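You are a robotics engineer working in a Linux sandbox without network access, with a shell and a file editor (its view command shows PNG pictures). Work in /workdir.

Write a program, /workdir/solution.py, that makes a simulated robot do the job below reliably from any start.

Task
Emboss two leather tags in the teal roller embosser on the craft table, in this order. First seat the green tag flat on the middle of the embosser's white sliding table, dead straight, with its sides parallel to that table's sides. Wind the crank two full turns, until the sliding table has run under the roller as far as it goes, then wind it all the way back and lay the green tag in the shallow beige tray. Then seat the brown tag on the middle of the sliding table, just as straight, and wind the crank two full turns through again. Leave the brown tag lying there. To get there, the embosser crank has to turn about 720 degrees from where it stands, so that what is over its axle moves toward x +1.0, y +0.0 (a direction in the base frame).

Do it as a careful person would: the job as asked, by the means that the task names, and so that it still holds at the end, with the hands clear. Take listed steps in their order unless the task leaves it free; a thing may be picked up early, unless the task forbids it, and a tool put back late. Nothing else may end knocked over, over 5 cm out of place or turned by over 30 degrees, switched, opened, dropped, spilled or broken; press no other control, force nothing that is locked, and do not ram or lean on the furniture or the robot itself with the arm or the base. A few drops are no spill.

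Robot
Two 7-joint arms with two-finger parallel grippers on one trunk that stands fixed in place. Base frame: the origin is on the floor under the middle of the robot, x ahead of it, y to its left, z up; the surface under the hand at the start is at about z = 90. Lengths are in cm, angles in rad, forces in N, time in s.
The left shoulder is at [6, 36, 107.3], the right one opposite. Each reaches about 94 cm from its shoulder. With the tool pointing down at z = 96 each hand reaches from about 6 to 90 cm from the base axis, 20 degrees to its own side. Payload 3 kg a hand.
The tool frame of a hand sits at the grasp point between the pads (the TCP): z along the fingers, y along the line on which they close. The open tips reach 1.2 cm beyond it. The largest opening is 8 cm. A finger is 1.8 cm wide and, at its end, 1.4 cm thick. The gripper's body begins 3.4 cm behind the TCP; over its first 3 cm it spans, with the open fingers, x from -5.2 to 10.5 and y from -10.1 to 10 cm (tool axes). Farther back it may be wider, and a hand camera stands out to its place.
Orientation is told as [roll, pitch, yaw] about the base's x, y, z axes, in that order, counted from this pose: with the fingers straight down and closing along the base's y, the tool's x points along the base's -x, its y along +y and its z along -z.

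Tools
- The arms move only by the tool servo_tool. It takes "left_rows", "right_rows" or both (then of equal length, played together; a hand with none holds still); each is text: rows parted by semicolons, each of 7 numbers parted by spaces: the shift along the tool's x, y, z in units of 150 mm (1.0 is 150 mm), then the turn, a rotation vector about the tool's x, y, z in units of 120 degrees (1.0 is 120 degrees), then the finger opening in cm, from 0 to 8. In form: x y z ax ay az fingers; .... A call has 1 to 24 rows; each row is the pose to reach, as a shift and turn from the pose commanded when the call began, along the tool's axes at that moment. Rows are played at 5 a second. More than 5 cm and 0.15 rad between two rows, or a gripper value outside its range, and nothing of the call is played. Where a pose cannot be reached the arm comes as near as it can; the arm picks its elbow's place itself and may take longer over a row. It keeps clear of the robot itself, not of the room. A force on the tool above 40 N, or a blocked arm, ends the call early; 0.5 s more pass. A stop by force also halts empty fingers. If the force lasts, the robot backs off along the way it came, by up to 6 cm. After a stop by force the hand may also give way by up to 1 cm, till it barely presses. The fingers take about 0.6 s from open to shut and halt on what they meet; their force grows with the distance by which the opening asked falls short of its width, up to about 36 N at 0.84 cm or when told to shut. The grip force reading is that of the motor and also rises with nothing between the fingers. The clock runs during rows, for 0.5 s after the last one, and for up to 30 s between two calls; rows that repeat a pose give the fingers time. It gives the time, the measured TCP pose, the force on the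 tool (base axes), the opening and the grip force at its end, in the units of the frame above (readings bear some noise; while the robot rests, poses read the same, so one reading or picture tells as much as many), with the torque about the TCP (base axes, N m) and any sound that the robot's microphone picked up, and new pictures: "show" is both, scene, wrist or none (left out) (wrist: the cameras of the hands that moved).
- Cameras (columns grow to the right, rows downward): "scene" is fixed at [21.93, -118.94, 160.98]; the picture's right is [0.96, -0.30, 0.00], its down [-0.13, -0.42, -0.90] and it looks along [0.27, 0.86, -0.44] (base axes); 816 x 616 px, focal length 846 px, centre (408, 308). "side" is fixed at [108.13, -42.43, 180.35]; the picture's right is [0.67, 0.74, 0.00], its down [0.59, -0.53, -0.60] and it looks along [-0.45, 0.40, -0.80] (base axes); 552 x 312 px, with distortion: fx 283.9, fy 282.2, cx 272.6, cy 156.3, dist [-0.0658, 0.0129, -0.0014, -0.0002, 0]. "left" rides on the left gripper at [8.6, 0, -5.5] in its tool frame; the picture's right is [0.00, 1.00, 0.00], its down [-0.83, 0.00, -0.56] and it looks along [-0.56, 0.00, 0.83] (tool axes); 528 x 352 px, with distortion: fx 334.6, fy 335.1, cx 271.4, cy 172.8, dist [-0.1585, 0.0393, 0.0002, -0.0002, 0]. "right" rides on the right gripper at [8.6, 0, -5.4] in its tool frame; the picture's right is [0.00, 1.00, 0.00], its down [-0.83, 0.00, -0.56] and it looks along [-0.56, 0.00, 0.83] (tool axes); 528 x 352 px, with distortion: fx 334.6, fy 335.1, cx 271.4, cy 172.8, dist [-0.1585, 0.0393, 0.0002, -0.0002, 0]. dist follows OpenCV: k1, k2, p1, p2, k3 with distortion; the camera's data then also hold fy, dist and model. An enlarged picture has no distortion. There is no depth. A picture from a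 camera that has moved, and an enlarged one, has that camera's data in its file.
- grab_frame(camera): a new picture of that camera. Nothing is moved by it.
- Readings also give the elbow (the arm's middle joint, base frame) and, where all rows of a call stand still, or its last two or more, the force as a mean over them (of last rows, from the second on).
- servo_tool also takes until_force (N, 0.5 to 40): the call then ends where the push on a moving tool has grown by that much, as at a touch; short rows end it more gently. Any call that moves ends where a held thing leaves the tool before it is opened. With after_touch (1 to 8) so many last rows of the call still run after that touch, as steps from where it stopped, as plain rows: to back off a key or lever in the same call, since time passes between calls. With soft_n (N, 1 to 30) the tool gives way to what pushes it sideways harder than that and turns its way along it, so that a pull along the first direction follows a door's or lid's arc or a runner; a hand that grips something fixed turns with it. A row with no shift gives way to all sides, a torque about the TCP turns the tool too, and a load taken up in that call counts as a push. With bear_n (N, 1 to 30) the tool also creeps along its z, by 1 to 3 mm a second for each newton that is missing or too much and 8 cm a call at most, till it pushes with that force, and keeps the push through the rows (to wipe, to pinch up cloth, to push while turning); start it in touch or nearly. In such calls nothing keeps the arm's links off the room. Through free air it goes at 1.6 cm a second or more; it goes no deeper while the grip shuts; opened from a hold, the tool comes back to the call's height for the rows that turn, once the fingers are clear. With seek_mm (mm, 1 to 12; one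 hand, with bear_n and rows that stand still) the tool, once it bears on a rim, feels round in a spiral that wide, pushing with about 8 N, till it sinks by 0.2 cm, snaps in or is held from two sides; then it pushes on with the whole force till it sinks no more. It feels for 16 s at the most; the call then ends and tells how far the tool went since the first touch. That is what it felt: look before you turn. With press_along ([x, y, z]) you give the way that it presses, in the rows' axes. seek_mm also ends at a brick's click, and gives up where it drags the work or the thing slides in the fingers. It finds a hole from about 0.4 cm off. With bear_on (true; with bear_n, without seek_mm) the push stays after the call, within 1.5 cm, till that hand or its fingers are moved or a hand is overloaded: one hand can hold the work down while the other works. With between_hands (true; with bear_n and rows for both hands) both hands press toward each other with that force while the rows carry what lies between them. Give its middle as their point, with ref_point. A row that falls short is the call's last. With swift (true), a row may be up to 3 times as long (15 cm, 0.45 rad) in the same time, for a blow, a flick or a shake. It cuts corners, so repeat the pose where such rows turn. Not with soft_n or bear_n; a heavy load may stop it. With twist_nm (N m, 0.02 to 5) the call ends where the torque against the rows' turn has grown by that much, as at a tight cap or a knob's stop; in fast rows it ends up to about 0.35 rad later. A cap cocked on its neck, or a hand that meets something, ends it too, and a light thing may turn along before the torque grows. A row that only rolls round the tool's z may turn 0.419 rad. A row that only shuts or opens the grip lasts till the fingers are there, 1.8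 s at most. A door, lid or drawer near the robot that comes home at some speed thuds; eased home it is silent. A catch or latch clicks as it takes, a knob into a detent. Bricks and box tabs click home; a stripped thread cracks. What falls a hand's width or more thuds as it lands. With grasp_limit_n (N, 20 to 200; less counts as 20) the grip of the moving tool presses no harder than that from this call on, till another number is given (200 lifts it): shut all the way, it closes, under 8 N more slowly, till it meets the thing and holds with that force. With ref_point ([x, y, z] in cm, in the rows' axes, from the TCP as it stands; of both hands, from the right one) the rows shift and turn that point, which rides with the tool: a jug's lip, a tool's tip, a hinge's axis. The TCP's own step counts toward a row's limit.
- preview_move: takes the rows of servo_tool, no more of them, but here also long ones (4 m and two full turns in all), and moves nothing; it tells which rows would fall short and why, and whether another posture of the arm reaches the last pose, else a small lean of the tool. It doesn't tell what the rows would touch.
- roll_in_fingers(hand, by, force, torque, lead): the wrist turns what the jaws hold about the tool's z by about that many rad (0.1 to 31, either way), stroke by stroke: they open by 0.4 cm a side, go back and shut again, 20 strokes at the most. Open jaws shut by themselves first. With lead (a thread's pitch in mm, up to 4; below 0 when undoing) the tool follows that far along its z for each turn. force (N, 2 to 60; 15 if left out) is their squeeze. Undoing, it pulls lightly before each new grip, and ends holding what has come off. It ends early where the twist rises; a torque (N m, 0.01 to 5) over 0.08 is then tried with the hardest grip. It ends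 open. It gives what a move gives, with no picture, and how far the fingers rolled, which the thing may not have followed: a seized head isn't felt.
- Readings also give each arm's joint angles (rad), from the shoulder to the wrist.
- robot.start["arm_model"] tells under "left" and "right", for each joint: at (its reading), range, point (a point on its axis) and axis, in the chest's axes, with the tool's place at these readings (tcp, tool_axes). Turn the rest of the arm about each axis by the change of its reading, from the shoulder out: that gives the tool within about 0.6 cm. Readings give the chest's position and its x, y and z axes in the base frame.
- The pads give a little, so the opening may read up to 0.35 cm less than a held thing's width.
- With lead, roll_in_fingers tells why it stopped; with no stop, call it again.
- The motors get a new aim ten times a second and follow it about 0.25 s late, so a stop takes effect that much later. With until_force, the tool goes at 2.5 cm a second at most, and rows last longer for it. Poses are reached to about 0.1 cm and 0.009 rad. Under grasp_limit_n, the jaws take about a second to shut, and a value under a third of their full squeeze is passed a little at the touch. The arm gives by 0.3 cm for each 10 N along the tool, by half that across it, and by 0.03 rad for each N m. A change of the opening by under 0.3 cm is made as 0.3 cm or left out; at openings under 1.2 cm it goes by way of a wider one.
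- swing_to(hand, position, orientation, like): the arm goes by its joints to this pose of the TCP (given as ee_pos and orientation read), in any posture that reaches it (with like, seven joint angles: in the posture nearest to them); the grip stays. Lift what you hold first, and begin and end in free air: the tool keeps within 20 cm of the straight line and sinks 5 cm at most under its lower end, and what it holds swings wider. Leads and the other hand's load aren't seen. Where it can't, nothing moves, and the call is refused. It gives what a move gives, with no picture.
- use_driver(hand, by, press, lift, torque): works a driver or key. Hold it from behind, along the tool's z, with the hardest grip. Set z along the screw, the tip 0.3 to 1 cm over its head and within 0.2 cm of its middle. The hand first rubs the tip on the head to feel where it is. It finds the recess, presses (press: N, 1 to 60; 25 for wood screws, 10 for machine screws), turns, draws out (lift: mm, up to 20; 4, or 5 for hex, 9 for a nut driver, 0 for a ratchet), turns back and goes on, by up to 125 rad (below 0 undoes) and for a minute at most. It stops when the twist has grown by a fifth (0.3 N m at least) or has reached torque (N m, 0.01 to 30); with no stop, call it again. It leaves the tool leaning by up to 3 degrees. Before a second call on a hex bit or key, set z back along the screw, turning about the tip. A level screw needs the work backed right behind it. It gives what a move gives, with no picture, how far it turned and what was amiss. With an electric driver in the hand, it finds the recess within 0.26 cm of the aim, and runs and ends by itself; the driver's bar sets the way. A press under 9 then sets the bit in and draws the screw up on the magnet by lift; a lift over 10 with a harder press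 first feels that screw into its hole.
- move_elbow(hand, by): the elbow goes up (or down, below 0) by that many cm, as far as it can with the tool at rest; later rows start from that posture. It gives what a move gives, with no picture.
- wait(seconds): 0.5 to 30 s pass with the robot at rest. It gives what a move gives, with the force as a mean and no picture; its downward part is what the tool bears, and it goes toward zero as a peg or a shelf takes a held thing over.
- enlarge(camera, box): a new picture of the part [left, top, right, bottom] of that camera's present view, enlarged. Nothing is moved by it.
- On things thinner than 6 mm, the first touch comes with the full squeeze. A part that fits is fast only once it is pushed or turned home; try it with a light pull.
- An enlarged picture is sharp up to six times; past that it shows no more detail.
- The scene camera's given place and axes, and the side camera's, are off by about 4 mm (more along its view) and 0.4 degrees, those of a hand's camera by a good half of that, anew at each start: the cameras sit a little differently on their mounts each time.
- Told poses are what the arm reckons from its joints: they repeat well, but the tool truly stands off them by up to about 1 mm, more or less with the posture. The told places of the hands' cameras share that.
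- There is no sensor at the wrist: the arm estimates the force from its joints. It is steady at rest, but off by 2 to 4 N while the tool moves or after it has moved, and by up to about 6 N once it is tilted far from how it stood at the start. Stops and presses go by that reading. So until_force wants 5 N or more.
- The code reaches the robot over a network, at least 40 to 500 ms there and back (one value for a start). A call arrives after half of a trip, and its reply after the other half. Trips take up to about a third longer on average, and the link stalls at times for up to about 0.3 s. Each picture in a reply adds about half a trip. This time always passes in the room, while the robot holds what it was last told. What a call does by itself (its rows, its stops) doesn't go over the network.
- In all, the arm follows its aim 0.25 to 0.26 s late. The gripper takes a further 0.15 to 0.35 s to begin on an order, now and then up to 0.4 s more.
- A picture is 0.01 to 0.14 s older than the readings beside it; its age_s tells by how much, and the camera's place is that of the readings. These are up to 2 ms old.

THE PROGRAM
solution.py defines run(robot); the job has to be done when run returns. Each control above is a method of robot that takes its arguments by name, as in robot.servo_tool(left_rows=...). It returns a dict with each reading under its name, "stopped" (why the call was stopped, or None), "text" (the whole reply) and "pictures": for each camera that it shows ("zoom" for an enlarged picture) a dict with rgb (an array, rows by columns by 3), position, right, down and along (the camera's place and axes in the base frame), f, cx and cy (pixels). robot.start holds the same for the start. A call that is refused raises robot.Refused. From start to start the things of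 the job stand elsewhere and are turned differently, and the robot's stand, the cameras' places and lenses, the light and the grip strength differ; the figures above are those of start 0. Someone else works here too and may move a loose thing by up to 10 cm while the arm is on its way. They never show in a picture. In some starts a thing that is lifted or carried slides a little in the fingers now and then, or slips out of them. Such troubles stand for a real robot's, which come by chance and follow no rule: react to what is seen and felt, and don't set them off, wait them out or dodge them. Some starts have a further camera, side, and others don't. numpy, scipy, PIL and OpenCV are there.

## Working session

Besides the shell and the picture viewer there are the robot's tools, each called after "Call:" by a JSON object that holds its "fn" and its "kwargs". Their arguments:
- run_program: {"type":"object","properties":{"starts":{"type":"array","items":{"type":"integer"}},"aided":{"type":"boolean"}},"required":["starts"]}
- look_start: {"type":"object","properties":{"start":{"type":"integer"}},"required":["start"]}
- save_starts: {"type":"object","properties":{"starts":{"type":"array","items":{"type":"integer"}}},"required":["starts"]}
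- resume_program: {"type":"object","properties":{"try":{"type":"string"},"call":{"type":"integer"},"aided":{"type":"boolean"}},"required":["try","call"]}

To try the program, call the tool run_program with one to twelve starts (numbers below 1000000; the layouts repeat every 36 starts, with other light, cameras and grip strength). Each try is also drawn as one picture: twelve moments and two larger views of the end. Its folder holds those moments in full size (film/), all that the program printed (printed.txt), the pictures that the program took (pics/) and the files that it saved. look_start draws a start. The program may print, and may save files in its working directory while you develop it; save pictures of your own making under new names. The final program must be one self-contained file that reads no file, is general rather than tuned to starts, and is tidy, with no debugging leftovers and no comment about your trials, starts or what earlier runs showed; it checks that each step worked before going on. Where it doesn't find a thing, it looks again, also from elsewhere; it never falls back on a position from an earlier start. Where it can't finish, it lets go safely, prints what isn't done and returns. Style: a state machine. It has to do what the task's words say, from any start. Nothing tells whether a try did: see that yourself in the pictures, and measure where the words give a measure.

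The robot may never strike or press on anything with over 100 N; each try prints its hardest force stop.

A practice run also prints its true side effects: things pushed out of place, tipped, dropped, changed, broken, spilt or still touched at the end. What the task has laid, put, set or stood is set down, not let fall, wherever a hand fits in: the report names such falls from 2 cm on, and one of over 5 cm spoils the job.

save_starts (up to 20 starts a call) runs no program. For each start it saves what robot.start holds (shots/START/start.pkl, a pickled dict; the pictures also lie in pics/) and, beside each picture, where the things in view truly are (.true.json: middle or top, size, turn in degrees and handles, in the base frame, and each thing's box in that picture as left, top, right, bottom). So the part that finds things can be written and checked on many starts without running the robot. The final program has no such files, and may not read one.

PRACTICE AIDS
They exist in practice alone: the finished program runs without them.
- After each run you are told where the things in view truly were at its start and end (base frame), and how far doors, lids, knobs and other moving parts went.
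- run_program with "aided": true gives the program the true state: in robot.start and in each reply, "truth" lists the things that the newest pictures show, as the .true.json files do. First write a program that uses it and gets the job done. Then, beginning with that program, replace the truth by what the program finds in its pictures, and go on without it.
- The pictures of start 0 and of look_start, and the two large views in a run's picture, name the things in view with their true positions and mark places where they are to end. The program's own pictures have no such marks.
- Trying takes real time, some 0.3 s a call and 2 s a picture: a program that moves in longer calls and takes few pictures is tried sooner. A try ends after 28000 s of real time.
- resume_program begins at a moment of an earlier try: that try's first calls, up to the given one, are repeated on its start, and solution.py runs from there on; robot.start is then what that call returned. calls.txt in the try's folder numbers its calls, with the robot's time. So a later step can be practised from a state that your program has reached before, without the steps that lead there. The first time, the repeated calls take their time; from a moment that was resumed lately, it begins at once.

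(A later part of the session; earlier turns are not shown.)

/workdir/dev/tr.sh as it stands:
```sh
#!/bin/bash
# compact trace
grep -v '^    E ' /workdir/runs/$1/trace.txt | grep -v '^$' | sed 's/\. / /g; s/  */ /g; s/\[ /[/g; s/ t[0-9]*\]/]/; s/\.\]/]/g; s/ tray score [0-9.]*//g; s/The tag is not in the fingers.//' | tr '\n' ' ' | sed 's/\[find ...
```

Call:
{"fn": "run_program", "kwargs": {"starts": [80,81,72,74,83,85,88,89,90,91]}}

```text
start 80: the program ran to its end; ended at 498 s after 149 calls; force stops 0; side effects: none; picture: runs/019_start80/film.png
truly, at the start (base frame, cm): leather tag middle [61.6, -12.7, 90.2], turned 57.0 degrees; embosser table top [48.4, -34.3, 95.0], turned -135.0 degrees; embosser crank middle [46.1, -52.8, 105.3], turned to 0.0 degrees (shut 0.0, open 720.0); finished work tray top [30.8, -54.5, 90.2], turned -116.0 degrees; leather tag middle [62.9, 1.3, 90.2], turned -50.0 degrees; finished work tray middle [30.8, -54.5, 92.0], turned -116.0 degrees; embosser yoke middle [56.6, -42.4, 101.2], slid to -0.0 (shut 0.0, open 0.8); embosser roller middle [56.6, -42.4, 97.8], turned to 0.0 degrees (shut 0.0, open 360.0); embosser table middle [51.8, -37.7, 94.5], slid to 0.0 (shut 0.0, open 16.0); badge press ram middle [12.0, -78.5, 105.1], slid to -0.0 (shut 0.0, open 5.0); badge press lever middle [7.9, -82.9, 127.0], turned to -0.0 degrees (shut 0.0, open 65.0)
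truly, at the end (base frame, cm): leather tag middle [32.5, -55.9, 90.6], turned 46.0 degrees; embosser table top [59.8, -45.6, 95.0], turned -135.0 degrees; embosser crank middle [46.1, -52.8, 105.3], turned to 720.0 degrees (shut 0.0, open 720.0); finished work tray top [30.4, -54.9, 90.2], turned -116.0 degrees; leather tag middle [59.7, -45.5, 95.2], turned -135.0 degrees; embosser yoke middle [56.6, -42.4, 101.3], slid to 0.06 (shut 0.0, open 0.8); embosser roller middle [56.6, -42.4, 97.9], turned to 217.4 degrees (shut 0.0, open 360.0); embosser table middle [63.1, -49.0, 94.5], slid to 16.0 (shut 0.0, open 16.0); finished work tray middle [30.4, -54.9, 92.0], turned -116.0 degrees
truly, parts that move: embosser crank turns from 0 (shut) to 720 (open) degrees: 0 at the start, 0 to 720 on the way, 720 at the end; embosser yoke slides from 0 (shut) to 8 (open) mm: -0 at the start, -0 to 0.6 on the way, 0.6 at the end; embosser roller turns from 0 (shut) to 360 (open) degrees: 0 at the start, -2.3 to 218.7 on the way, 217.4 at the end; embosser table slides from 0 (shut) to 160 (open) mm: 0 at the start, 0 to 160 on the way, 160 at the end; badge press ram slides from 0 (shut) to 50 (open) mm: -0 at the start, -0 to -0 on the way, -0 at the end; badge press lever turns from 0 (shut) to 65 (open) degrees: -0 at the start, -0 to -0 on the way, -0 at the end; craft pen drawer slides from 0 (shut) to 368 (open) mm: 0 at the start, 0 to 0 on the way, 0 at the end
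!!STOP 89 stopped in row 6 (right hand): the held thing left the tool; the commanded pose is now the measured one [61.57 -2.76 93.75  0.   -0.02  0.4 ] [-0.1, -0.3, 1.9]
!!STOP 99 stopped in row 9 (right hand): the held thing left the tool; the commanded pose is now the measured one [60.37 -6.37 93.72  0.   -0.05  0.06] [-0.5, -2.1, 2.5]
END calls 149 t 497.8 max elbow dev 10.9 cpu 62

start 81: the program ran to its end; ended at 388 s after 120 calls; force stops 0; side effects: none; picture: runs/019_start81/film.png
truly, at the start (base frame, cm): leather tag middle [69.5, 33.8, 90.2], turned 2.0 degrees; embosser table top [53.5, 5.0, 95.0], turned -90.0 degrees; embosser crank middle [65.0, -9.8, 105.3], turned to 0.0 degrees (shut 0.0, open 720.0); finished work tray top [56.8, -24.8, 90.2], turned -105.0 degrees; leather tag middle [44.5, 38.5, 90.2], turned 110.0 degrees; embosser yoke middle [65.0, 5.0, 101.2], slid to -0.0 (shut 0.0, open 0.8); embosser roller middle [65.0, 5.0, 97.8], turned to 0.0 degrees (shut 0.0, open 360.0); finished work tray middle [56.8, -24.8, 92.0], turned -105.0 degrees; embosser table middle [58.3, 5.0, 94.5], slid to 0.0 (shut 0.0, open 16.0); badge press ram middle [59.0, -52.0, 105.1], slid to -0.0 (shut 0.0, open 5.0); badge press lever middle [59.2, -58.1, 127.0], turned to -0.0 degrees (shut 0.0, open 65.0)
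truly, at the end (base frame, cm): leather tag middle [59.5, -25.3, 90.6], turned 65.0 degrees; embosser table top [69.5, 5.0, 95.0], turned -90.0 degrees; embosser crank middle [65.0, -9.8, 105.3], turned to 720.0 degrees (shut 0.0, open 720.0); finished work tray top [57.2, -24.7, 90.2], turned -104.0 degrees; leather tag middle [69.4, 5.0, 95.2], turned 90.0 degrees; badge press lever middle [59.2, -58.1, 127.0], turned to -0.0 degrees (shut 0.0, open 65.0); badge press ram middle [59.0, -52.0, 105.1], slid to -0.0 (shut 0.0, open 5.0)
truly, parts that move: embosser crank turns from 0 (shut) to 720 (open) degrees: 0 at the start, 0 to 720 on the way, 720 at the end; embosser yoke slides from 0 (shut) to 8 (open) mm: -0 at the start, -0 to 0.6 on the way, 0.6 at the end; embosser roller turns from 0 (shut) to 360 (open) degrees: 0 at the start, -2.2 to 220.1 on the way, 216.8 at the end; embosser table slides from 0 (shut) to 160 (open) mm: 0 at the start, 0 to 160 on the way, 160 at the end; badge press ram slides from 0 (shut) to 50 (open) mm: -0 at the start, -0 to -0 on the way, -0 at the end; badge press lever turns from 0 (shut) to 65 (open) degrees: -0 at the start, -0 to -0 on the way, -0 at the end; craft pen drawer slides from 0 (shut) to 368 (open) mm: 0 at the start, 0 to 0 on the way, 0 at the end
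END calls 120 t 387.8 max elbow dev 7.7 cpu 47

start 72: the program ran to its end; ended at 424 s after 126 calls; force stops 0; side effects: none; picture: runs/019_start72/film.png
truly, at the start (base frame, cm): leather tag middle [68.8, 26.2, 90.2], turned 60.0 degrees; embosser table top [58.5, 0.0, 95.0], turned -90.0 degrees; embosser crank middle [70.0, -14.8, 105.3], turned to 0.0 degrees (shut 0.0, open 720.0); finished work tray top [62.4, -29.5, 90.2], turned -158.0 degrees; leather tag middle [51.1, 36.2, 90.2], turned -179.0 degrees; embosser yoke middle [70.0, 0.0, 101.2], slid to -0.0 (shut 0.0, open 0.8); embosser roller middle [70.0, 0.0, 97.8], turned to 0.0 degrees (shut 0.0, open 360.0); embosser table middle [63.3, 0.0, 94.5], slid to 0.0 (shut 0.0, open 16.0); finished work tray middle [62.4, -29.5, 92.0], turned -158.0 degrees; badge press ram middle [64.0, -57.0, 105.1], slid to -0.0 (shut 0.0, open 5.0)
truly, at the end (base frame, cm): leather tag middle [62.2, -29.0, 90.6], turned 114.0 degrees; embosser table top [74.5, 0.0, 95.0], turned -90.0 degrees; embosser crank middle [70.0, -14.8, 105.3], turned to 720.0 degrees (shut 0.0, open 720.0); finished work tray top [62.5, -28.7, 90.2], turned -158.0 degrees; leather tag middle [74.4, -0.1, 95.2], turned -90.0 degrees; badge press lever middle [64.2, -63.1, 127.0], turned to -0.0 degrees (shut 0.0, open 65.0); badge press ram middle [64.0, -57.0, 105.1], slid to -0.0 (shut 0.0, open 5.0)
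truly, parts that move: embosser crank turns from 0 (shut) to 720 (open) degrees: 0 at the start, 0 to 720 on the way, 720 at the end; embosser yoke slides from 0 (shut) to 8 (open) mm: -0 at the start, -0 to 0.6 on the way, 0.6 at the end; embosser roller turns from 0 (shut) to 360 (open) degrees: 0 at the start, -2.3 to 217.9 on the way, 216.3 at the end; embosser table slides from 0 (shut) to 160 (open) mm: 0 at the start, 0 to 160 on the way, 160 at the end; badge press ram slides from 0 (shut) to 50 (open) mm: -0 at the start, -0 to -0 on the way, -0 at the end; badge press lever turns from 0 (shut) to 65 (open) degrees: -0 at the start, -0 to -0 on the way, -0 at the end; craft pen drawer slides from 0 (shut) to 368 (open) mm: 0 at the start, 0 to 0 on the way, 0 at the end
!!STOP 81 stopped in row 14 (left hand): the held thing left the tool; the commanded pose is now the measured one [53.99 22.49 93.67  0.   -0.1  -1.09] [0.0, 0.6, 0.6]
END calls 126 t 423.5 max elbow dev 4.8 cpu 53

start 74: the program ran to its end; ended at 410 s after 121 calls; force stops 0; side effects: none; picture: runs/019_start74/film.png
truly, at the start (base frame, cm): leather tag middle [75.9, -36.8, 90.2], turned -179.0 degrees; embosser table top [48.4, -34.3, 95.0], turned -135.0 degrees; embosser crank middle [46.1, -52.8, 105.3], turned to 0.0 degrees (shut 0.0, open 720.0); finished work tray top [38.5, -66.0, 90.2], turned -8.0 degrees; leather tag middle [54.8, -10.4, 90.2], turned -132.0 degrees; embosser yoke middle [56.6, -42.4, 101.2], slid to -0.0 (shut 0.0, open 0.8); embosser roller middle [56.6, -42.4, 97.8], turned to 0.0 degrees (shut 0.0, open 360.0); embosser table middle [51.8, -37.7, 94.5], slid to 0.0 (shut 0.0, open 16.0); finished work tray middle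 [38.5, -66.0, 92.0], turned -8.0 degrees; badge press lever middle [7.9, -82.9, 127.0], turned to -0.0 degrees (shut 0.0, open 65.0); badge press ram middle [12.0, -78.5, 105.1], slid to -0.0 (shut 0.0, open 5.0)
truly, at the end (base frame, cm): leather tag middle [38.3, -65.0, 90.6], turned -98.0 degrees; embosser table top [59.8, -45.6, 95.0], turned -135.0 degrees; embosser crank middle [46.1, -52.8, 105.3], turned to 720.0 degrees (shut 0.0, open 720.0); finished work tray top [38.3, -64.8, 90.2], turned -8.0 degrees; leather tag middle [59.7, -45.4, 95.2], turned -135.0 degrees; embosser yoke middle [56.6, -42.4, 101.3], slid to 0.06 (shut 0.0, open 0.8); embosser roller middle [56.6, -42.4, 97.9], turned to 215.1 degrees (shut 0.0, open 360.0); embosser table middle [63.1, -49.0, 94.5], slid to 16.0 (shut 0.0, open 16.0); finished work tray middle [38.3, -64.8, 92.0], turned -8.0 degrees
truly, parts that move: embosser crank turns from 0 (shut) to 720 (open) degrees: 0 at the start, 0 to 720 on the way, 720 at the end; embosser yoke slides from 0 (shut) to 8 (open) mm: -0 at the start, -0 to 0.6 on the way, 0.6 at the end; embosser roller turns from 0 (shut) to 360 (open) degrees: 0 at the start, -2.3 to 217 on the way, 215.1 at the end; embosser table slides from 0 (shut) to 160 (open) mm: 0 at the start, 0 to 160 on the way, 160 at the end; badge press lever turns from 0 (shut) to 65 (open) degrees: -0 at the start, -0 to -0 on the way, -0 at the end; badge press ram slides from 0 (shut) to 50 (open) mm: -0 at the start, -0 to -0 on the way, -0 at the end; craft pen drawer slides from 0 (shut) to 368 (open) mm: 0 at the start, 0 to 0 on the way, 0 at the end
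END calls 121 t 409.5 max elbow dev 13.6 cpu 50

start 83: the program ran to its end; ended at 412 s after 122 calls; force stops 0; side effects: none; picture: runs/019_start83/film.png
truly, at the start (base frame, cm): leather tag middle [51.8, 34.4, 90.2], turned 120.0 degrees; embosser table top [53.5, 15.0, 95.0], turned -90.0 degrees; embosser crank middle [65.0, 0.3, 105.3], turned to 0.0 degrees (shut 0.0, open 720.0); finished work tray top [68.4, -8.7, 90.2], turned 179.0 degrees; leather tag middle [43.8, 49.1, 90.2], turned 91.0 degrees; finished work tray middle [68.4, -8.7, 92.0], turned 179.0 degrees; badge press ram middle [59.0, -42.0, 105.1], slid to -0.0 (shut 0.0, open 5.0); embosser yoke middle [65.0, 15.0, 101.2], slid to -0.0 (shut 0.0, open 0.8); badge press lever middle [59.2, -48.1, 127.0], turned to -0.0 degrees (shut 0.0, open 65.0); embosser roller middle [65.0, 15.0, 97.8], turned to 0.0 degrees (shut 0.0, open 360.0); embosser table middle [58.3, 15.0, 94.5], slid to 0.0 (shut 0.0, open 16.0)
truly, at the end (base frame, cm): leather tag middle [68.3, -9.2, 90.6], turned -91.0 degrees; embosser table top [69.5, 15.0, 95.0], turned -90.0 degrees; embosser crank middle [65.0, 0.3, 105.3], turned to 720.0 degrees (shut 0.0, open 720.0); finished work tray top [68.4, -8.8, 90.2], turned 179.0 degrees; leather tag middle [69.4, 15.1, 95.2], turned 90.0 degrees; badge press lever middle [59.2, -48.1, 127.0], turned to -0.0 degrees (shut 0.0, open 65.0); badge press ram middle [59.0, -42.0, 105.1], slid to -0.0 (shut 0.0, open 5.0); badge blank middle [45.0, -64.0, 90.6], turned -90.0 degrees; badge blank middle [54.0, -64.0, 90.6], turned -90.0 degrees
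truly, parts that move: embosser crank turns from 0 (shut) to 720 (open) degrees: 0 at the start, 0 to 720 on the way, 720 at the end; badge press ram slides from 0 (shut) to 50 (open) mm: -0 at the start, -0 to -0 on the way, -0 at the end; embosser yoke slides from 0 (shut) to 8 (open) mm: -0 at the start, -0 to 0.6 on the way, 0.6 at the end; badge press lever turns from 0 (shut) to 65 (open) degrees: -0 at the start, -0 to -0 on the way, -0 at the end; embosser roller turns from 0 (shut) to 360 (open) degrees: 0 at the start, -2.3 to 220.4 on the way, 216.4 at the end; embosser table slides from 0 (shut) to 160 (open) mm: 0 at the start, 0 to 160 on the way, 160 at the end; craft pen drawer slides from 0 (shut) to 368 (open) mm: 0 at the start, 0 to 0 on the way, 0 at the end
END calls 122 t 412.2 max elbow dev 6.8 cpu 53

start 85: the program ran to its end; ended at 377 s after 110 calls; force stops 0; side effects: none; picture: runs/019_start85/film.png
truly, at the start (base frame, cm): leather tag middle [78.9, 10.5, 90.2], turned 33.0 degrees; embosser table top [73.5, -5.0, 95.0], turned -90.0 degrees; embosser crank middle [85.0, -19.8, 105.3], turned to 0.0 degrees (shut 0.0, open 720.0); finished work tray top [67.7, -32.1, 90.2], turned 141.0 degrees; leather tag middle [64.9, 21.8, 90.2], turned 165.0 degrees; finished work tray middle [67.7, -32.1, 92.0], turned 141.0 degrees; embosser table middle [78.3, -5.0, 94.5], slid to 0.0 (shut 0.0, open 16.0); embosser yoke middle [85.0, -5.0, 101.2], slid to -0.0 (shut 0.0, open 0.8); badge press ram middle [79.0, -62.0, 105.1], slid to -0.0 (shut 0.0, open 5.0); embosser roller middle [85.0, -5.0, 97.8], turned to 0.0 degrees (shut 0.0, open 360.0); badge press lever middle [79.2, -68.1, 127.0], turned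 to -0.0 degrees (shut 0.0, open 65.0)
truly, at the end (base frame, cm): leather tag middle [67.6, -32.4, 90.6], turned 90.0 degrees; embosser table top [89.5, -5.0, 95.0], turned -90.0 degrees; embosser crank middle [85.0, -19.8, 105.3], turned to 720.0 degrees (shut 0.0, open 720.0); finished work tray top [67.7, -32.1, 90.2], turned 141.0 degrees; leather tag middle [89.4, -5.0, 95.2], turned -90.0 degrees; badge press lever middle [79.2, -68.1, 127.0], turned to -0.0 degrees (shut 0.0, open 65.0); badge press ram middle [79.0, -62.0, 105.1], slid to -0.0 (shut 0.0, open 5.0)
truly, parts that move: embosser crank turns from 0 (shut) to 720 (open) degrees: 0 at the start, 0 to 720 on the way, 720 at the end; embosser table slides from 0 (shut) to 160 (open) mm: 0 at the start, 0 to 160 on the way, 160 at the end; embosser yoke slides from 0 (shut) to 8 (open) mm: -0 at the start, -0 to 0.6 on the way, 0.6 at the end; badge press ram slides from 0 (shut) to 50 (open) mm: -0 at the start, -0 to -0 on the way, -0 at the end; embosser roller turns from 0 (shut) to 360 (open) degrees: 0 at the start, -2.7 to 220.6 on the way, 217.6 at the end; badge press lever turns from 0 (shut) to 65 (open) degrees: -0 at the start, -0 to -0 on the way, -0 at the end; craft pen drawer slides from 0 (shut) to 368 (open) mm: 0 at the start, 0 to 0 on the way, 0 at the end
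!!STOP 14 stopped in row 5 (left hand): the held thing left the tool; the commanded pose is now the measured one [77.64 12.31 93.63  0.   -0.08 -0.99] [0.8, 2.9, -2.0]
END calls 110 t 376.5 max elbow dev 9.4 cpu 43

start 88: the program ran to its end; ended at 499 s after 147 calls; force stops 0; side effects: none; picture: runs/019_start88/film.png
truly, at the start (base frame, cm): leather tag middle [52.0, -20.7, 90.2], turned -78.0 degrees; embosser table top [44.9, -37.8, 95.0], turned -135.0 degrees; embosser crank middle [42.6, -56.4, 105.3], turned to 0.0 degrees (shut 0.0, open 720.0); finished work tray top [28.4, -60.7, 90.2], turned 108.0 degrees; leather tag middle [55.4, -6.4, 90.2], turned -58.0 degrees; embosser yoke middle [53.0, -46.0, 101.2], slid to -0.0 (shut 0.0, open 0.8); embosser roller middle [53.0, -46.0, 97.8], turned to 0.0 degrees (shut 0.0, open 360.0); embosser table middle [48.3, -41.2, 94.5], slid to 0.0 (shut 0.0, open 16.0); finished work tray middle [28.4, -60.7, 92.0], turned 108.0 degrees
truly, at the end (base frame, cm): leather tag middle [27.6, -60.8, 90.6], turned 35.0 degrees; embosser table top [56.2, -49.1, 95.0], turned -135.0 degrees; embosser crank middle [42.6, -56.4, 105.3], turned to 720.0 degrees (shut 0.0, open 720.0); finished work tray top [28.5, -60.6, 90.2], turned 108.0 degrees; leather tag middle [56.1, -49.1, 95.2], turned -135.0 degrees; embosser yoke middle [53.0, -46.0, 101.3], slid to 0.06 (shut 0.0, open 0.8); embosser roller middle [53.0, -46.0, 97.9], turned to 216.1 degrees (shut 0.0, open 360.0); embosser table middle [59.6, -52.5, 94.5], slid to 16.0 (shut 0.0, open 16.0); finished work tray middle [28.5, -60.6, 92.0], turned 108.0 degrees
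truly, parts that move: embosser crank turns from 0 (shut) to 720 (open) degrees: 0 at the start, 0 to 720 on the way, 720 at the end; embosser yoke slides from 0 (shut) to 8 (open) mm: -0 at the start, -0 to 0.6 on the way, 0.6 at the end; embosser roller turns from 0 (shut) to 360 (open) degrees: 0 at the start, -2.3 to 217.3 on the way, 216.1 at the end; embosser table slides from 0 (shut) to 160 (open) mm: 0 at the start, 0 to 160 on the way, 160 at the end; badge press lever turns from 0 (shut) to 65 (open) degrees: -0 at the start, -0 to -0 on the way, -0 at the end; badge press ram slides from 0 (shut) to 50 (open) mm: -0 at the start, -0 to -0 on the way, -0 at the end; craft pen drawer slides from 0 (shut) to 368 (open) mm: 0 at the start, 0 to 0 on the way, 0 at the end
!!STOP 66 stopped in row 7 (right hand): the held thing left the tool; the commanded pose is now the measured one [ 25.97 -58.25  97.04   0.     0.02  -0.77] [0.4, 1.1, -0.2]
!!STOP 105 stopped in row 1 (right hand): the held thing left the tool; the commanded pose is now the measured one [ 44.76 -37.78  98.5    0.     0.    -0.79] [2.2, -0.2, 0.5]
END calls 147 t 498.6 max elbow dev 8.8 cpu 66

start 89: the program ran to its end; ended at 441 s after 137 calls; force stops 0; side effects: none; picture: runs/019_start89/film.png
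truly, at the start (base frame, cm): leather tag middle [55.5, 21.7, 90.2], turned 14.0 degrees; embosser table top [53.5, -5.0, 95.0], turned -90.0 degrees; embosser crank middle [65.0, -19.8, 105.3], turned to 0.0 degrees (shut 0.0, open 720.0); finished work tray top [54.8, -34.7, 90.2], turned -33.0 degrees; leather tag middle [45.5, 26.2, 90.2], turned 158.0 degrees; embosser yoke middle [65.0, -5.0, 101.2], slid to -0.0 (shut 0.0, open 0.8); embosser roller middle [65.0, -5.0, 97.8], turned to 0.0 degrees (shut 0.0, open 360.0); embosser table middle [58.3, -5.0, 94.5], slid to 0.0 (shut 0.0, open 16.0); finished work tray middle [54.8, -34.7, 92.0], turned -33.0 degrees
truly, at the end (base frame, cm): leather tag middle [54.7, -34.6, 90.6], turned 90.0 degrees; embosser table top [69.5, -5.0, 95.0], turned -90.0 degrees; embosser crank middle [65.0, -19.8, 105.3], turned to 720.0 degrees (shut 0.0, open 720.0); finished work tray top [54.7, -34.2, 90.2], turned -33.0 degrees; leather tag middle [69.3, -5.0, 95.2], turned 90.0 degrees; badge press lever middle [59.2, -68.1, 127.0], turned to -0.0 degrees (shut 0.0, open 65.0); badge press ram middle [59.0, -62.0, 105.1], slid to -0.0 (shut 0.0, open 5.0); finished work tray middle [54.7, -34.2, 92.0], turned -33.0 degrees
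truly, parts that move: embosser crank turns from 0 (shut) to 720 (open) degrees: 0 at the start, 0 to 720 on the way, 720 at the end; embosser yoke slides from 0 (shut) to 8 (open) mm: -0 at the start, -0 to 0.6 on the way, 0.6 at the end; embosser roller turns from 0 (shut) to 360 (open) degrees: 0 at the start, -2.3 to 219.1 on the way, 215.8 at the end; embosser table slides from 0 (shut) to 160 (open) mm: 0 at the start, 0 to 160 on the way, 160 at the end; badge press lever turns from 0 (shut) to 65 (open) degrees: -0 at the start, -0 to -0 on the way, -0 at the end; badge press ram slides from 0 (shut) to 50 (open) mm: -0 at the start, -0 to -0 on the way, -0 at the end; craft pen drawer slides from 0 (shut) to 368 (open) mm: 0 at the start, 0 to 0 on the way, 0 at the end
!!STOP 16 stopped in row 5 (left hand): the held thing left the tool; the commanded pose is now the measured one [51.96  7.49 97.9  -0.    0.   -0.23] [1.8, 0.1, 2.2]
END calls 137 t 440.5 max elbow dev 6.3 cpu 52

start 90: the program ran to its end; ended at 546 s after 173 calls; force stops 0; side effects: none; picture: runs/019_start90/film.png
truly, at the start (base frame, cm): leather tag middle [59.7, 35.7, 90.2], turned 80.0 degrees; embosser table top [53.5, 10.0, 95.0], turned -90.0 degrees; embosser crank middle [65.0, -4.7, 105.3], turned to 0.0 degrees (shut 0.0, open 720.0); finished work tray top [76.5, -19.7, 90.2], turned 118.0 degrees; leather tag middle [49.4, 42.5, 90.2], turned -76.0 degrees; embosser yoke middle [65.0, 10.0, 101.2], slid to -0.0 (shut 0.0, open 0.8); embosser roller middle [65.0, 10.0, 97.8], turned to 0.0 degrees (shut 0.0, open 360.0); embosser table middle [58.3, 10.0, 94.5], slid to 0.0 (shut 0.0, open 16.0); badge press ram middle [59.0, -47.0,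 105.1], slid to -0.0 (shut 0.0, open 5.0); badge press lever middle [59.2, -53.1, 127.0], turned to -0.0 degrees (shut 0.0, open 65.0)
truly, at the end (base frame, cm): leather tag middle [78.1, -18.0, 90.6], turned 89.0 degrees; embosser table top [69.5, 10.0, 95.0], turned -90.0 degrees; embosser crank middle [65.0, -4.7, 105.3], turned to 720.0 degrees (shut 0.0, open 720.0); finished work tray top [78.1, -18.2, 90.2], turned 117.0 degrees; leather tag middle [69.3, 10.1, 95.2], turned -90.0 degrees; badge press lever middle [59.2, -53.1, 127.0], turned to -0.0 degrees (shut 0.0, open 65.0); badge press ram middle [59.0, -47.0, 105.1], slid to -0.0 (shut 0.0, open 5.0); badge blank middle [45.0, -69.0, 90.6], turned -90.0 degrees; badge blank middle [54.0, -69.0, 90.6], turned -90.0 degrees
truly, parts that move: embosser crank turns from 0 (shut) to 720 (open) degrees: 0 at the start, 0 to 720 on the way, 720 at the end; embosser yoke slides from 0 (shut) to 8 (open) mm: -0 at the start, -0 to 0.6 on the way, 0.6 at the end; embosser roller turns from 0 (shut) to 360 (open) degrees: 0 at the start, -2.2 to 218.6 on the way, 215.7 at the end; embosser table slides from 0 (shut) to 160 (open) mm: 0 at the start, 0 to 160 on the way, 160 at the end; badge press ram slides from 0 (shut) to 50 (open) mm: -0 at the start, -0 to -0 on the way, -0 at the end; badge press lever turns from 0 (shut) to 65 (open) degrees: -0 at the start, -0 to -0 on the way, -0 at the end; craft pen drawer slides from 0 (shut) to 368 (open) mm: 0 at the start, 0 to 0 on the way, 0 at the end
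!!STOP 80 stopped in row 9 (left hand): the held thing left the tool; the commanded pose is now the measured one [51.15 34.51 93.72 -0.   -0.08 -0.01] [1.6, 1.1, 0.1]
!!STOP 90 stopped in row 4 (left hand): the held thing left the tool; the commanded pose is now the measured one [51.29 34.94 93.75  0.   -0.11 -0.05] [1.4, 0.2, -1.0]
END calls 173 t 546.4 max elbow dev 3.7 cpu 69

start 91: the program ran to its end; ended at 405 s after 122 calls; force stops 0; side effects: none; picture: runs/019_start91/film.png
truly, at the start (base frame, cm): leather tag middle [76.3, 28.4, 90.2], turned 51.0 degrees; embosser table top [58.5, 0.0, 95.0], turned -90.0 degrees; embosser crank middle [70.0, -14.8, 105.3], turned to 0.0 degrees (shut 0.0, open 720.0); finished work tray top [60.1, -24.5, 90.2], turned -178.0 degrees; leather tag middle [56.4, 35.9, 90.2], turned 131.0 degrees; embosser yoke middle [70.0, 0.0, 101.2], slid to -0.0 (shut 0.0, open 0.8); embosser table middle [63.3, 0.0, 94.5], slid to 0.0 (shut 0.0, open 16.0); embosser roller middle [70.0, 0.0, 97.8], turned to 0.0 degrees (shut 0.0, open 360.0); finished work tray middle [60.1, -24.5, 92.0], turned -178.0 degrees
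truly, at the end (base frame, cm): leather tag middle [60.2, -25.2, 90.6], turned 102.0 degrees; embosser table top [74.5, 0.0, 95.0], turned -90.0 degrees; embosser crank middle [70.0, -14.8, 105.3], turned to 720.0 degrees (shut 0.0, open 720.0); finished work tray top [59.9, -24.6, 90.2], turned -178.0 degrees; leather tag middle [74.4, 0.0, 95.2], turned 90.0 degrees; badge press lever middle [64.2, -63.1, 127.0], turned to -0.0 degrees (shut 0.0, open 65.0); badge press ram middle [64.0, -57.0, 105.1], slid to -0.0 (shut 0.0, open 5.0); badge blank middle [50.0, -79.0, 90.6], turned -90.0 degrees
truly, parts that move: embosser crank turns from 0 (shut) to 720 (open) degrees: 0 at the start, 0 to 720 on the way, 720 at the end; embosser yoke slides from 0 (shut) to 8 (open) mm: -0 at the start, -0 to 0.6 on the way, 0.6 at the end; embosser table slides from 0 (shut) to 160 (open) mm: 0 at the start, 0 to 160 on the way, 160 at the end; embosser roller turns from 0 (shut) to 360 (open) degrees: 0 at the start, -2.3 to 217.5 on the way, 217.1 at the end; badge press lever turns from 0 (shut) to 65 (open) degrees: -0 at the start, -0 to -0 on the way, -0 at the end; badge press ram slides from 0 (shut) to 50 (open) mm: -0 at the start, -0 to -0 on the way, -0 at the end; craft pen drawer slides from 0 (shut) to 368 (open) mm: 0 at the start, 0 to 0 on the way, 0 at the end
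END calls 122 t 405.4 max elbow dev 7.5 cpu 47
```

```bash
cd /workdir; for s in 80 81 72 74 83 85 88 89 90 91; do echo "== $s"; grep -hE "Setback|Not done|lies|not in the" runs/019_start$s/trace.txt runs/019_start$s/printed.txt | cut -c1-200 | sort -u; grep -c "Done" runs/019_start$s/trace.txt; done
```

```text
== 80
[check_seat c114 t377]   plate [  1.     0.33 197.  ]   tag 95.0 [  1.     0.41 180.  ]The brown tag lies 0.01 cm off the middle and 0.03 degrees off straight.
[check_seat c19 t62]   plate [  1.     0.28 197.  ]   tag 95.0 [  1.     0.35 180.  ]The green tag lies 0.05 cm off the middle and 0.19 degrees off straight.
[lost_tag c89 t315]The tag is not in the fingers.
[lost_tag c99 t340]The tag is not in the fingers.
9
== 81
[check_seat c21 t66]   plate [  1.     0.42 197.  ]   tag 95.0 [  1.     0.27 180.  ]The green tag lies 0.05 cm off the middle and 0.08 degrees off straight.
[check_seat c91 t288]   plate [  1.     0.49 197.  ]   tag 95.0 [  1.     0.35 180.  ]The brown tag lies 0.05 cm off the middle and 0.16 degrees off straight.
9
== 72
[check_seat c21 t68]   plate [  1.     0.34 197.  ]   tag 95.0 [  1.     0.45 180.  ]The green tag lies 0.09 cm off the middle and 0.06 degrees off straight.
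[check_seat c97 t320]   plate [  1.     0.41 197.  ]   tag 95.0 [  1.     0.51 180.  ]The brown tag lies 0.06 cm off the middle and 0.23 degrees off straight.
[lost_tag c81 t283]The tag is not in the fingers.
9
== 74
[check_seat c29 t99]   plate [  1.     0.37 197.  ]   tag 95.0 [  1.     0.34 180.  ]The green tag lies 0.17 cm off the middle and 0.21 degrees off straight.
[check_seat c93 t310]   plate [  1.    0.3 197. ]   tag 95.0 [  1.     0.43 180.  ]The brown tag lies 0.18 cm off the middle and 0.54 degrees off straight.
9
== 83
[check_seat c23 t75]   plate [  1.     0.48 197.  ]   tag 95.0 [  1.     0.32 180.  ]The green tag lies 0.05 cm off the middle and 0.03 degrees off straight.
[check_seat c91 t297]   plate [  1.     0.53 197.  ]   tag 95.0 [  1.     0.35 180.  ]The brown tag lies 0.12 cm off the middle and 0.32 degrees off straight.
9
== 85
[check_seat c30 t84]   plate [  1.     0.35 197.  ]   tag 95.0 [  1.     0.37 180.  ]The green tag lies 0.10 cm off the middle and 0.64 degrees off straight.
[check_seat c92 t301]   plate [  0.99   0.43 197.  ]   tag 95.0 [  1.     0.41 180.  ]The brown tag lies 0.08 cm off the middle and 0.15 degrees off straight.
[lost_tag c14 t47]The tag is not in the fingers.
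9
== 88
[check_seat c120 t397]   plate [  1.     0.35 197.  ]   tag 95.0 [  1.     0.33 180.  ]The brown tag lies 0.07 cm off the middle and 0.07 degrees off straight.
[check_seat c23 t93]   plate [  1.     0.31 197.  ]   tag 95.0 [  1.     0.26 180.  ]The green tag lies 0.10 cm off the middle and 0.03 degrees off straight.
[lost_tag c105 t368]The tag is not in the fingers.
[lost_tag c66 t262]The tag is not in the fingers.
9
== 89
[check_seat c110 t345]   plate [  1.     0.54 197.  ]   tag 95.0 [  1.     0.46 180.  ]The brown tag lies 0.04 cm off the middle and 0.06 degrees off straight.
[check_seat c33 t102]   plate [  1.     0.57 197.  ]   tag 95.0 [  1.     0.49 180.  ]The green tag lies 0.21 cm off the middle and 0.74 degrees off straight.
[check_seat c47 t129]   plate [  1.     0.47 197.  ]   tag 95.0 [  1.     0.31 180.  ]The green tag lies 0.04 cm off the middle and 0.32 degrees off straight.
[lost_tag c16 t59]The tag is not in the fingers.
9
== 90
[check_seat c105 t329]   plate [  1.     0.43 197.  ]   tag 95.0 [  1.     0.38 180.  ]The brown tag lies 0.13 cm off the middle and 0.28 degrees off straight.
[check_seat c20 t61]   plate [  1.     0.49 197.  ]   tag 95.0 [  1.     0.38 180.  ]The green tag lies 0.08 cm off the middle and 0.06 degrees off straight.
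[lost_tag c80 t277]The tag is not in the fingers.
[lost_tag c90 t297]The tag is not in the fingers.
9
== 91
[check_seat c21 t68]   plate [  1.     0.42 197.  ]   tag 95.0 [  1.     0.22 180.  ]The green tag lies 0.08 cm off the middle and 0.27 degrees off straight.
[check_seat c91 t297]   plate [  1.     0.38 197.  ]   tag 95.0 [  1.     0.27 180.  ]The brown tag lies 0.03 cm off the middle and 0.04 degrees off straight.
9
```

View /workdir/runs/019_start90/film.png

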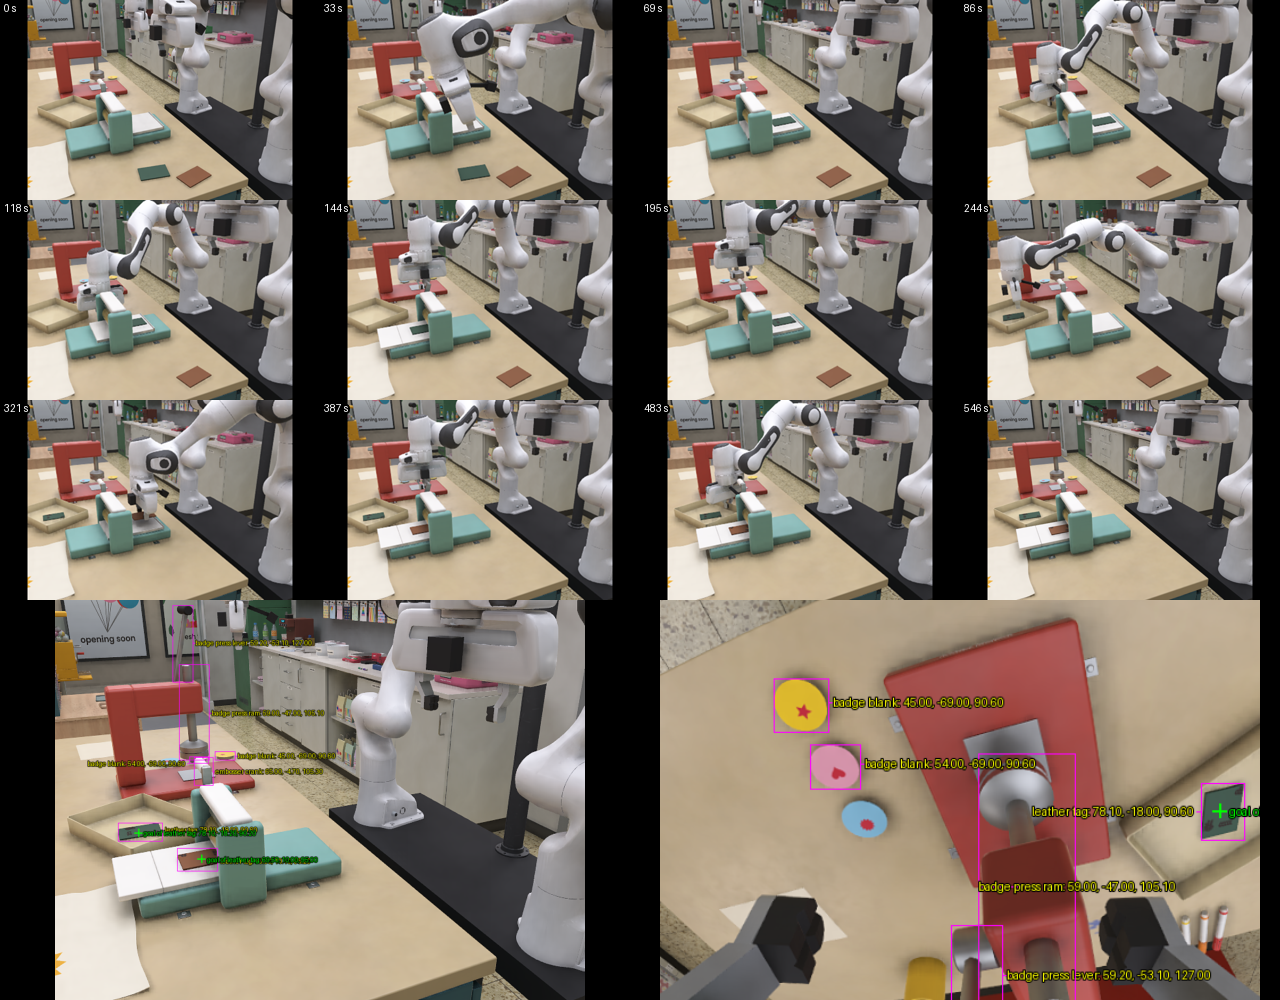

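```bash
cd /workdir && cat dev/hook.py && dev/tr.sh 019_start90 260 | tail -42
```

```text
# ---- dev hook
import pickle as _pk, time as _tm, traceback as _tb
import builtins as _bi
_TR=open('trace.txt','w')
def print(*a,**k):
    k.pop('flush',None); _bi.print(*a,file=_TR,flush=True,**k); t=' '.join(map(str,a)).strip()
    if any(w in t for w in('!!','Setback','Not done','END ',)): _bi.print(t[:230])
np.set_printoptions(suppress=True,linewidth=200)
_LOG={'views':[],'calls':[]}; _ST={'state':'','truth':{}}
class _Spy:
    def __init__(s,r): s._r=r; s.start=r.start; s.Refused=r.Refused; s.t=0; s.n=0
    def __getattr__(s,k):
        f=getattr(s._r,k)
        def g(**kw):
            r=f(**kw); s.n+=1; s.t=r.get('time_s',s.t)
            if k=='servo_tool':
                h='left' if 'left_rows' in kw else 'right'
                pose=np.r_[r[h+'_ee_pos'],r[h+'_orientation']]; e=arm_shape(SIDES[h],pose)[2]
                _LOG['calls'].append(dict(n=s.n,state=_ST['state'],h=h,pose=pose,F=r[h+'_force'],gap=r[h+'_finger_gap'],stop=r['stopped'],q=r[h+'_joint angles'],elbow=r[h+'_elbow'],de=np.linalg.norm(e-r[h+'_elbow']),t=s.t,text=r['text'] if r['stopped'] else ''))
                if r['stopped'] and 'as much as was asked' not in r['stopped']: print('\n  !!STOP',s.n,r['stopped'][:150],pose.round(2),r[h+'_force'])
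            if k=='grab_frame': _ST['truth']=r.get('truth')
            return r
        return g
_oview=Hand.view
_orv=Bench.room_views
def _view(self,picture=None):
    given=picture is not None
    if picture is None: picture=self.robot.grab_frame(camera=self.name)["pictures"][self.name]
    _LOG['views'].append(dict(state=_ST['state'],n=self.robot.n,hand=self.name,pic=picture,pose=self.pose,gap=self.gap,off=self.camera_offset.copy(),tint=self.tint,truth=_ST['truth']))
    return _oview(self,picture)
Hand.view=_view
Hand.force=property(lambda self:np.array(self.reading[self.name+'_force']))
def _fr(f): return None if f is None else [round(float(x),2) for x in (*f.origin,np.degrees(f.yaw))]
def _wrap(name):
    f=getattr(Job,name)
    def g(self):
        _ST['state']=name; r=self.bench.robot
        print('\n[%s c%d t%.0f]'%(name,r.n,r.t),end='',flush=True)
        out=f(self); b=self.bench
        if name in('survey','check_seat','check_tray','return_tray','find_tag'): print('\n    E',_fr(b.embosser),'press',_fr(b.press),'tray',_fr(b.tray),{k:_fr(v) for k,v in b.tags.items()},end='')
        return out
    setattr(Job,name,g)
for _n in 'survey look_around find_tag seek_tag pick_tag lost_tag carry_tag lay_tag check_seat check_tray drag_tag clear_tray return_tray take_crank wind check_wind fetch_tray recover give_up withdraw'.split(): _wrap(_n)
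def run(robot):
    s=_Spy(robot)
    try: Job(s).run()
    finally:
        print('\nEND calls',s.n,'t',s.t,'max elbow dev %.1f'%max([c['de'] for c in _LOG['calls']] or [0]),'cpu %.0f'%_tm.process_time())
        _pk.dump(_LOG,open('log.pkl','wb'))
[survey c0] plate [1 0.54 197 ]Done: find the embosser, the tray and the tags. 
[find c6] tag 90.0 [1 0.47 180 ] [pick c8] tag 90.0 [1 0.56 180 ] touch [-0.01 0 0.05] [0.8 0.2 2.3] [carry c14] [lay c15] in hand [1 0.22 92 ] [0.01 -0.05 0.01] [0.11 0 0.33] touch [0.079 -0.028 0.079 -0 0 0 ] [0.8 -0.3 0 ] [check_seat c20] plate [1 0.49 197 
[clear c22] room -2.6 pinch 0.3 [9 0 0] surprise [-0.2 -0.2 0 ] 
[clear c33] room 1.7 [take_crank c33] cage gap 0.78 [-1.4 0.7 1.4] [wind c36] 177 [1 1 0] 354 [-2 0 2] 531 [2 0 2] 708 [-3 0 1] 726 [-4 -0 1] 726 [-3 -0 2] [check_wind c42] travel 14.3Done: wind the green tag through. 
[clear c43] [wind c43] 542 [-2 1 2] 367 [3 2 1] 189 [-1 2 0] 12 [2 0 1] -4 [4 1 2] -4 [4 1 2] [check_wind c49] travel 0.1Done: wind the sliding table back. 
[find c52] tag 95.0 [1 0.22 180 ] [pick c56] tag 95.0 [1 0.28 180 ] touch [-0.08 0.07 0.03] [-0.1 -0.7 0.4] [carry c62] [lay c64] touch [0.025 0.021 0.05 0 -0.009 0.001] [0.5 1 0.8] [check_tray c68] tag 90.4 [1 0.19 180 ]Done: lay the green tag in the tray. 
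[find c70] tag 90.0 [1 0.65 180 ] [pick c73] tag 90.0 [1 0.66 180 ] touch [-0.01 0 0.05] [1.2 0.1 0.1] [carry c79]  !!STOP 80 stopped in row 9 (left hand): the held thing left the tool; the commanded pose is now the measured one [51.15 34.51 93.72 -0 -0.08 -0.
[find c81] tag 90.0 [1 0.43 180 ] [pick c83] tag 90.0 [1 0.7 180 ] touch [0.06 0.04 0.04] [1.9 0.2 0.7] [carry c89]  !!STOP 90 stopped in row 4 (left hand): the held thing left the tool; the commanded pose is now the measured one [51.29 34.94 93.75 0 -0.11 -0.
[find c91] tag 90.0 [1 0.56 180 ] [pick c93] tag 90.0 [1 0.67 180 ] touch [0.06 -0.05 0.06] [1.1 0.3 0.5] [carry c99] [lay c100] in hand [1 0.26 93 ] [-0.06 -0.08 -0.08] [-0.06 0 0.03] touch [-0.007 0.013 -0.006 -0.002 -0.002 0.004] [0.4 0.8 1.1] [check_seat c
[clear c107] room 1.7 [take_crank c110] cage gap 0.72 [-0.7 0.7 1.6] [wind c113] 177 [1 -0 2] 354 [-2 1 2] 531 [3 0 -2] 708 [-2 0 -0] 726 [-2 -0 2] 726 [-4 -1 4] [check_wind c119] travel 14.3Done: wind the brown tag through. [return_tray c122] pinch 0.3 [-6.8 
```

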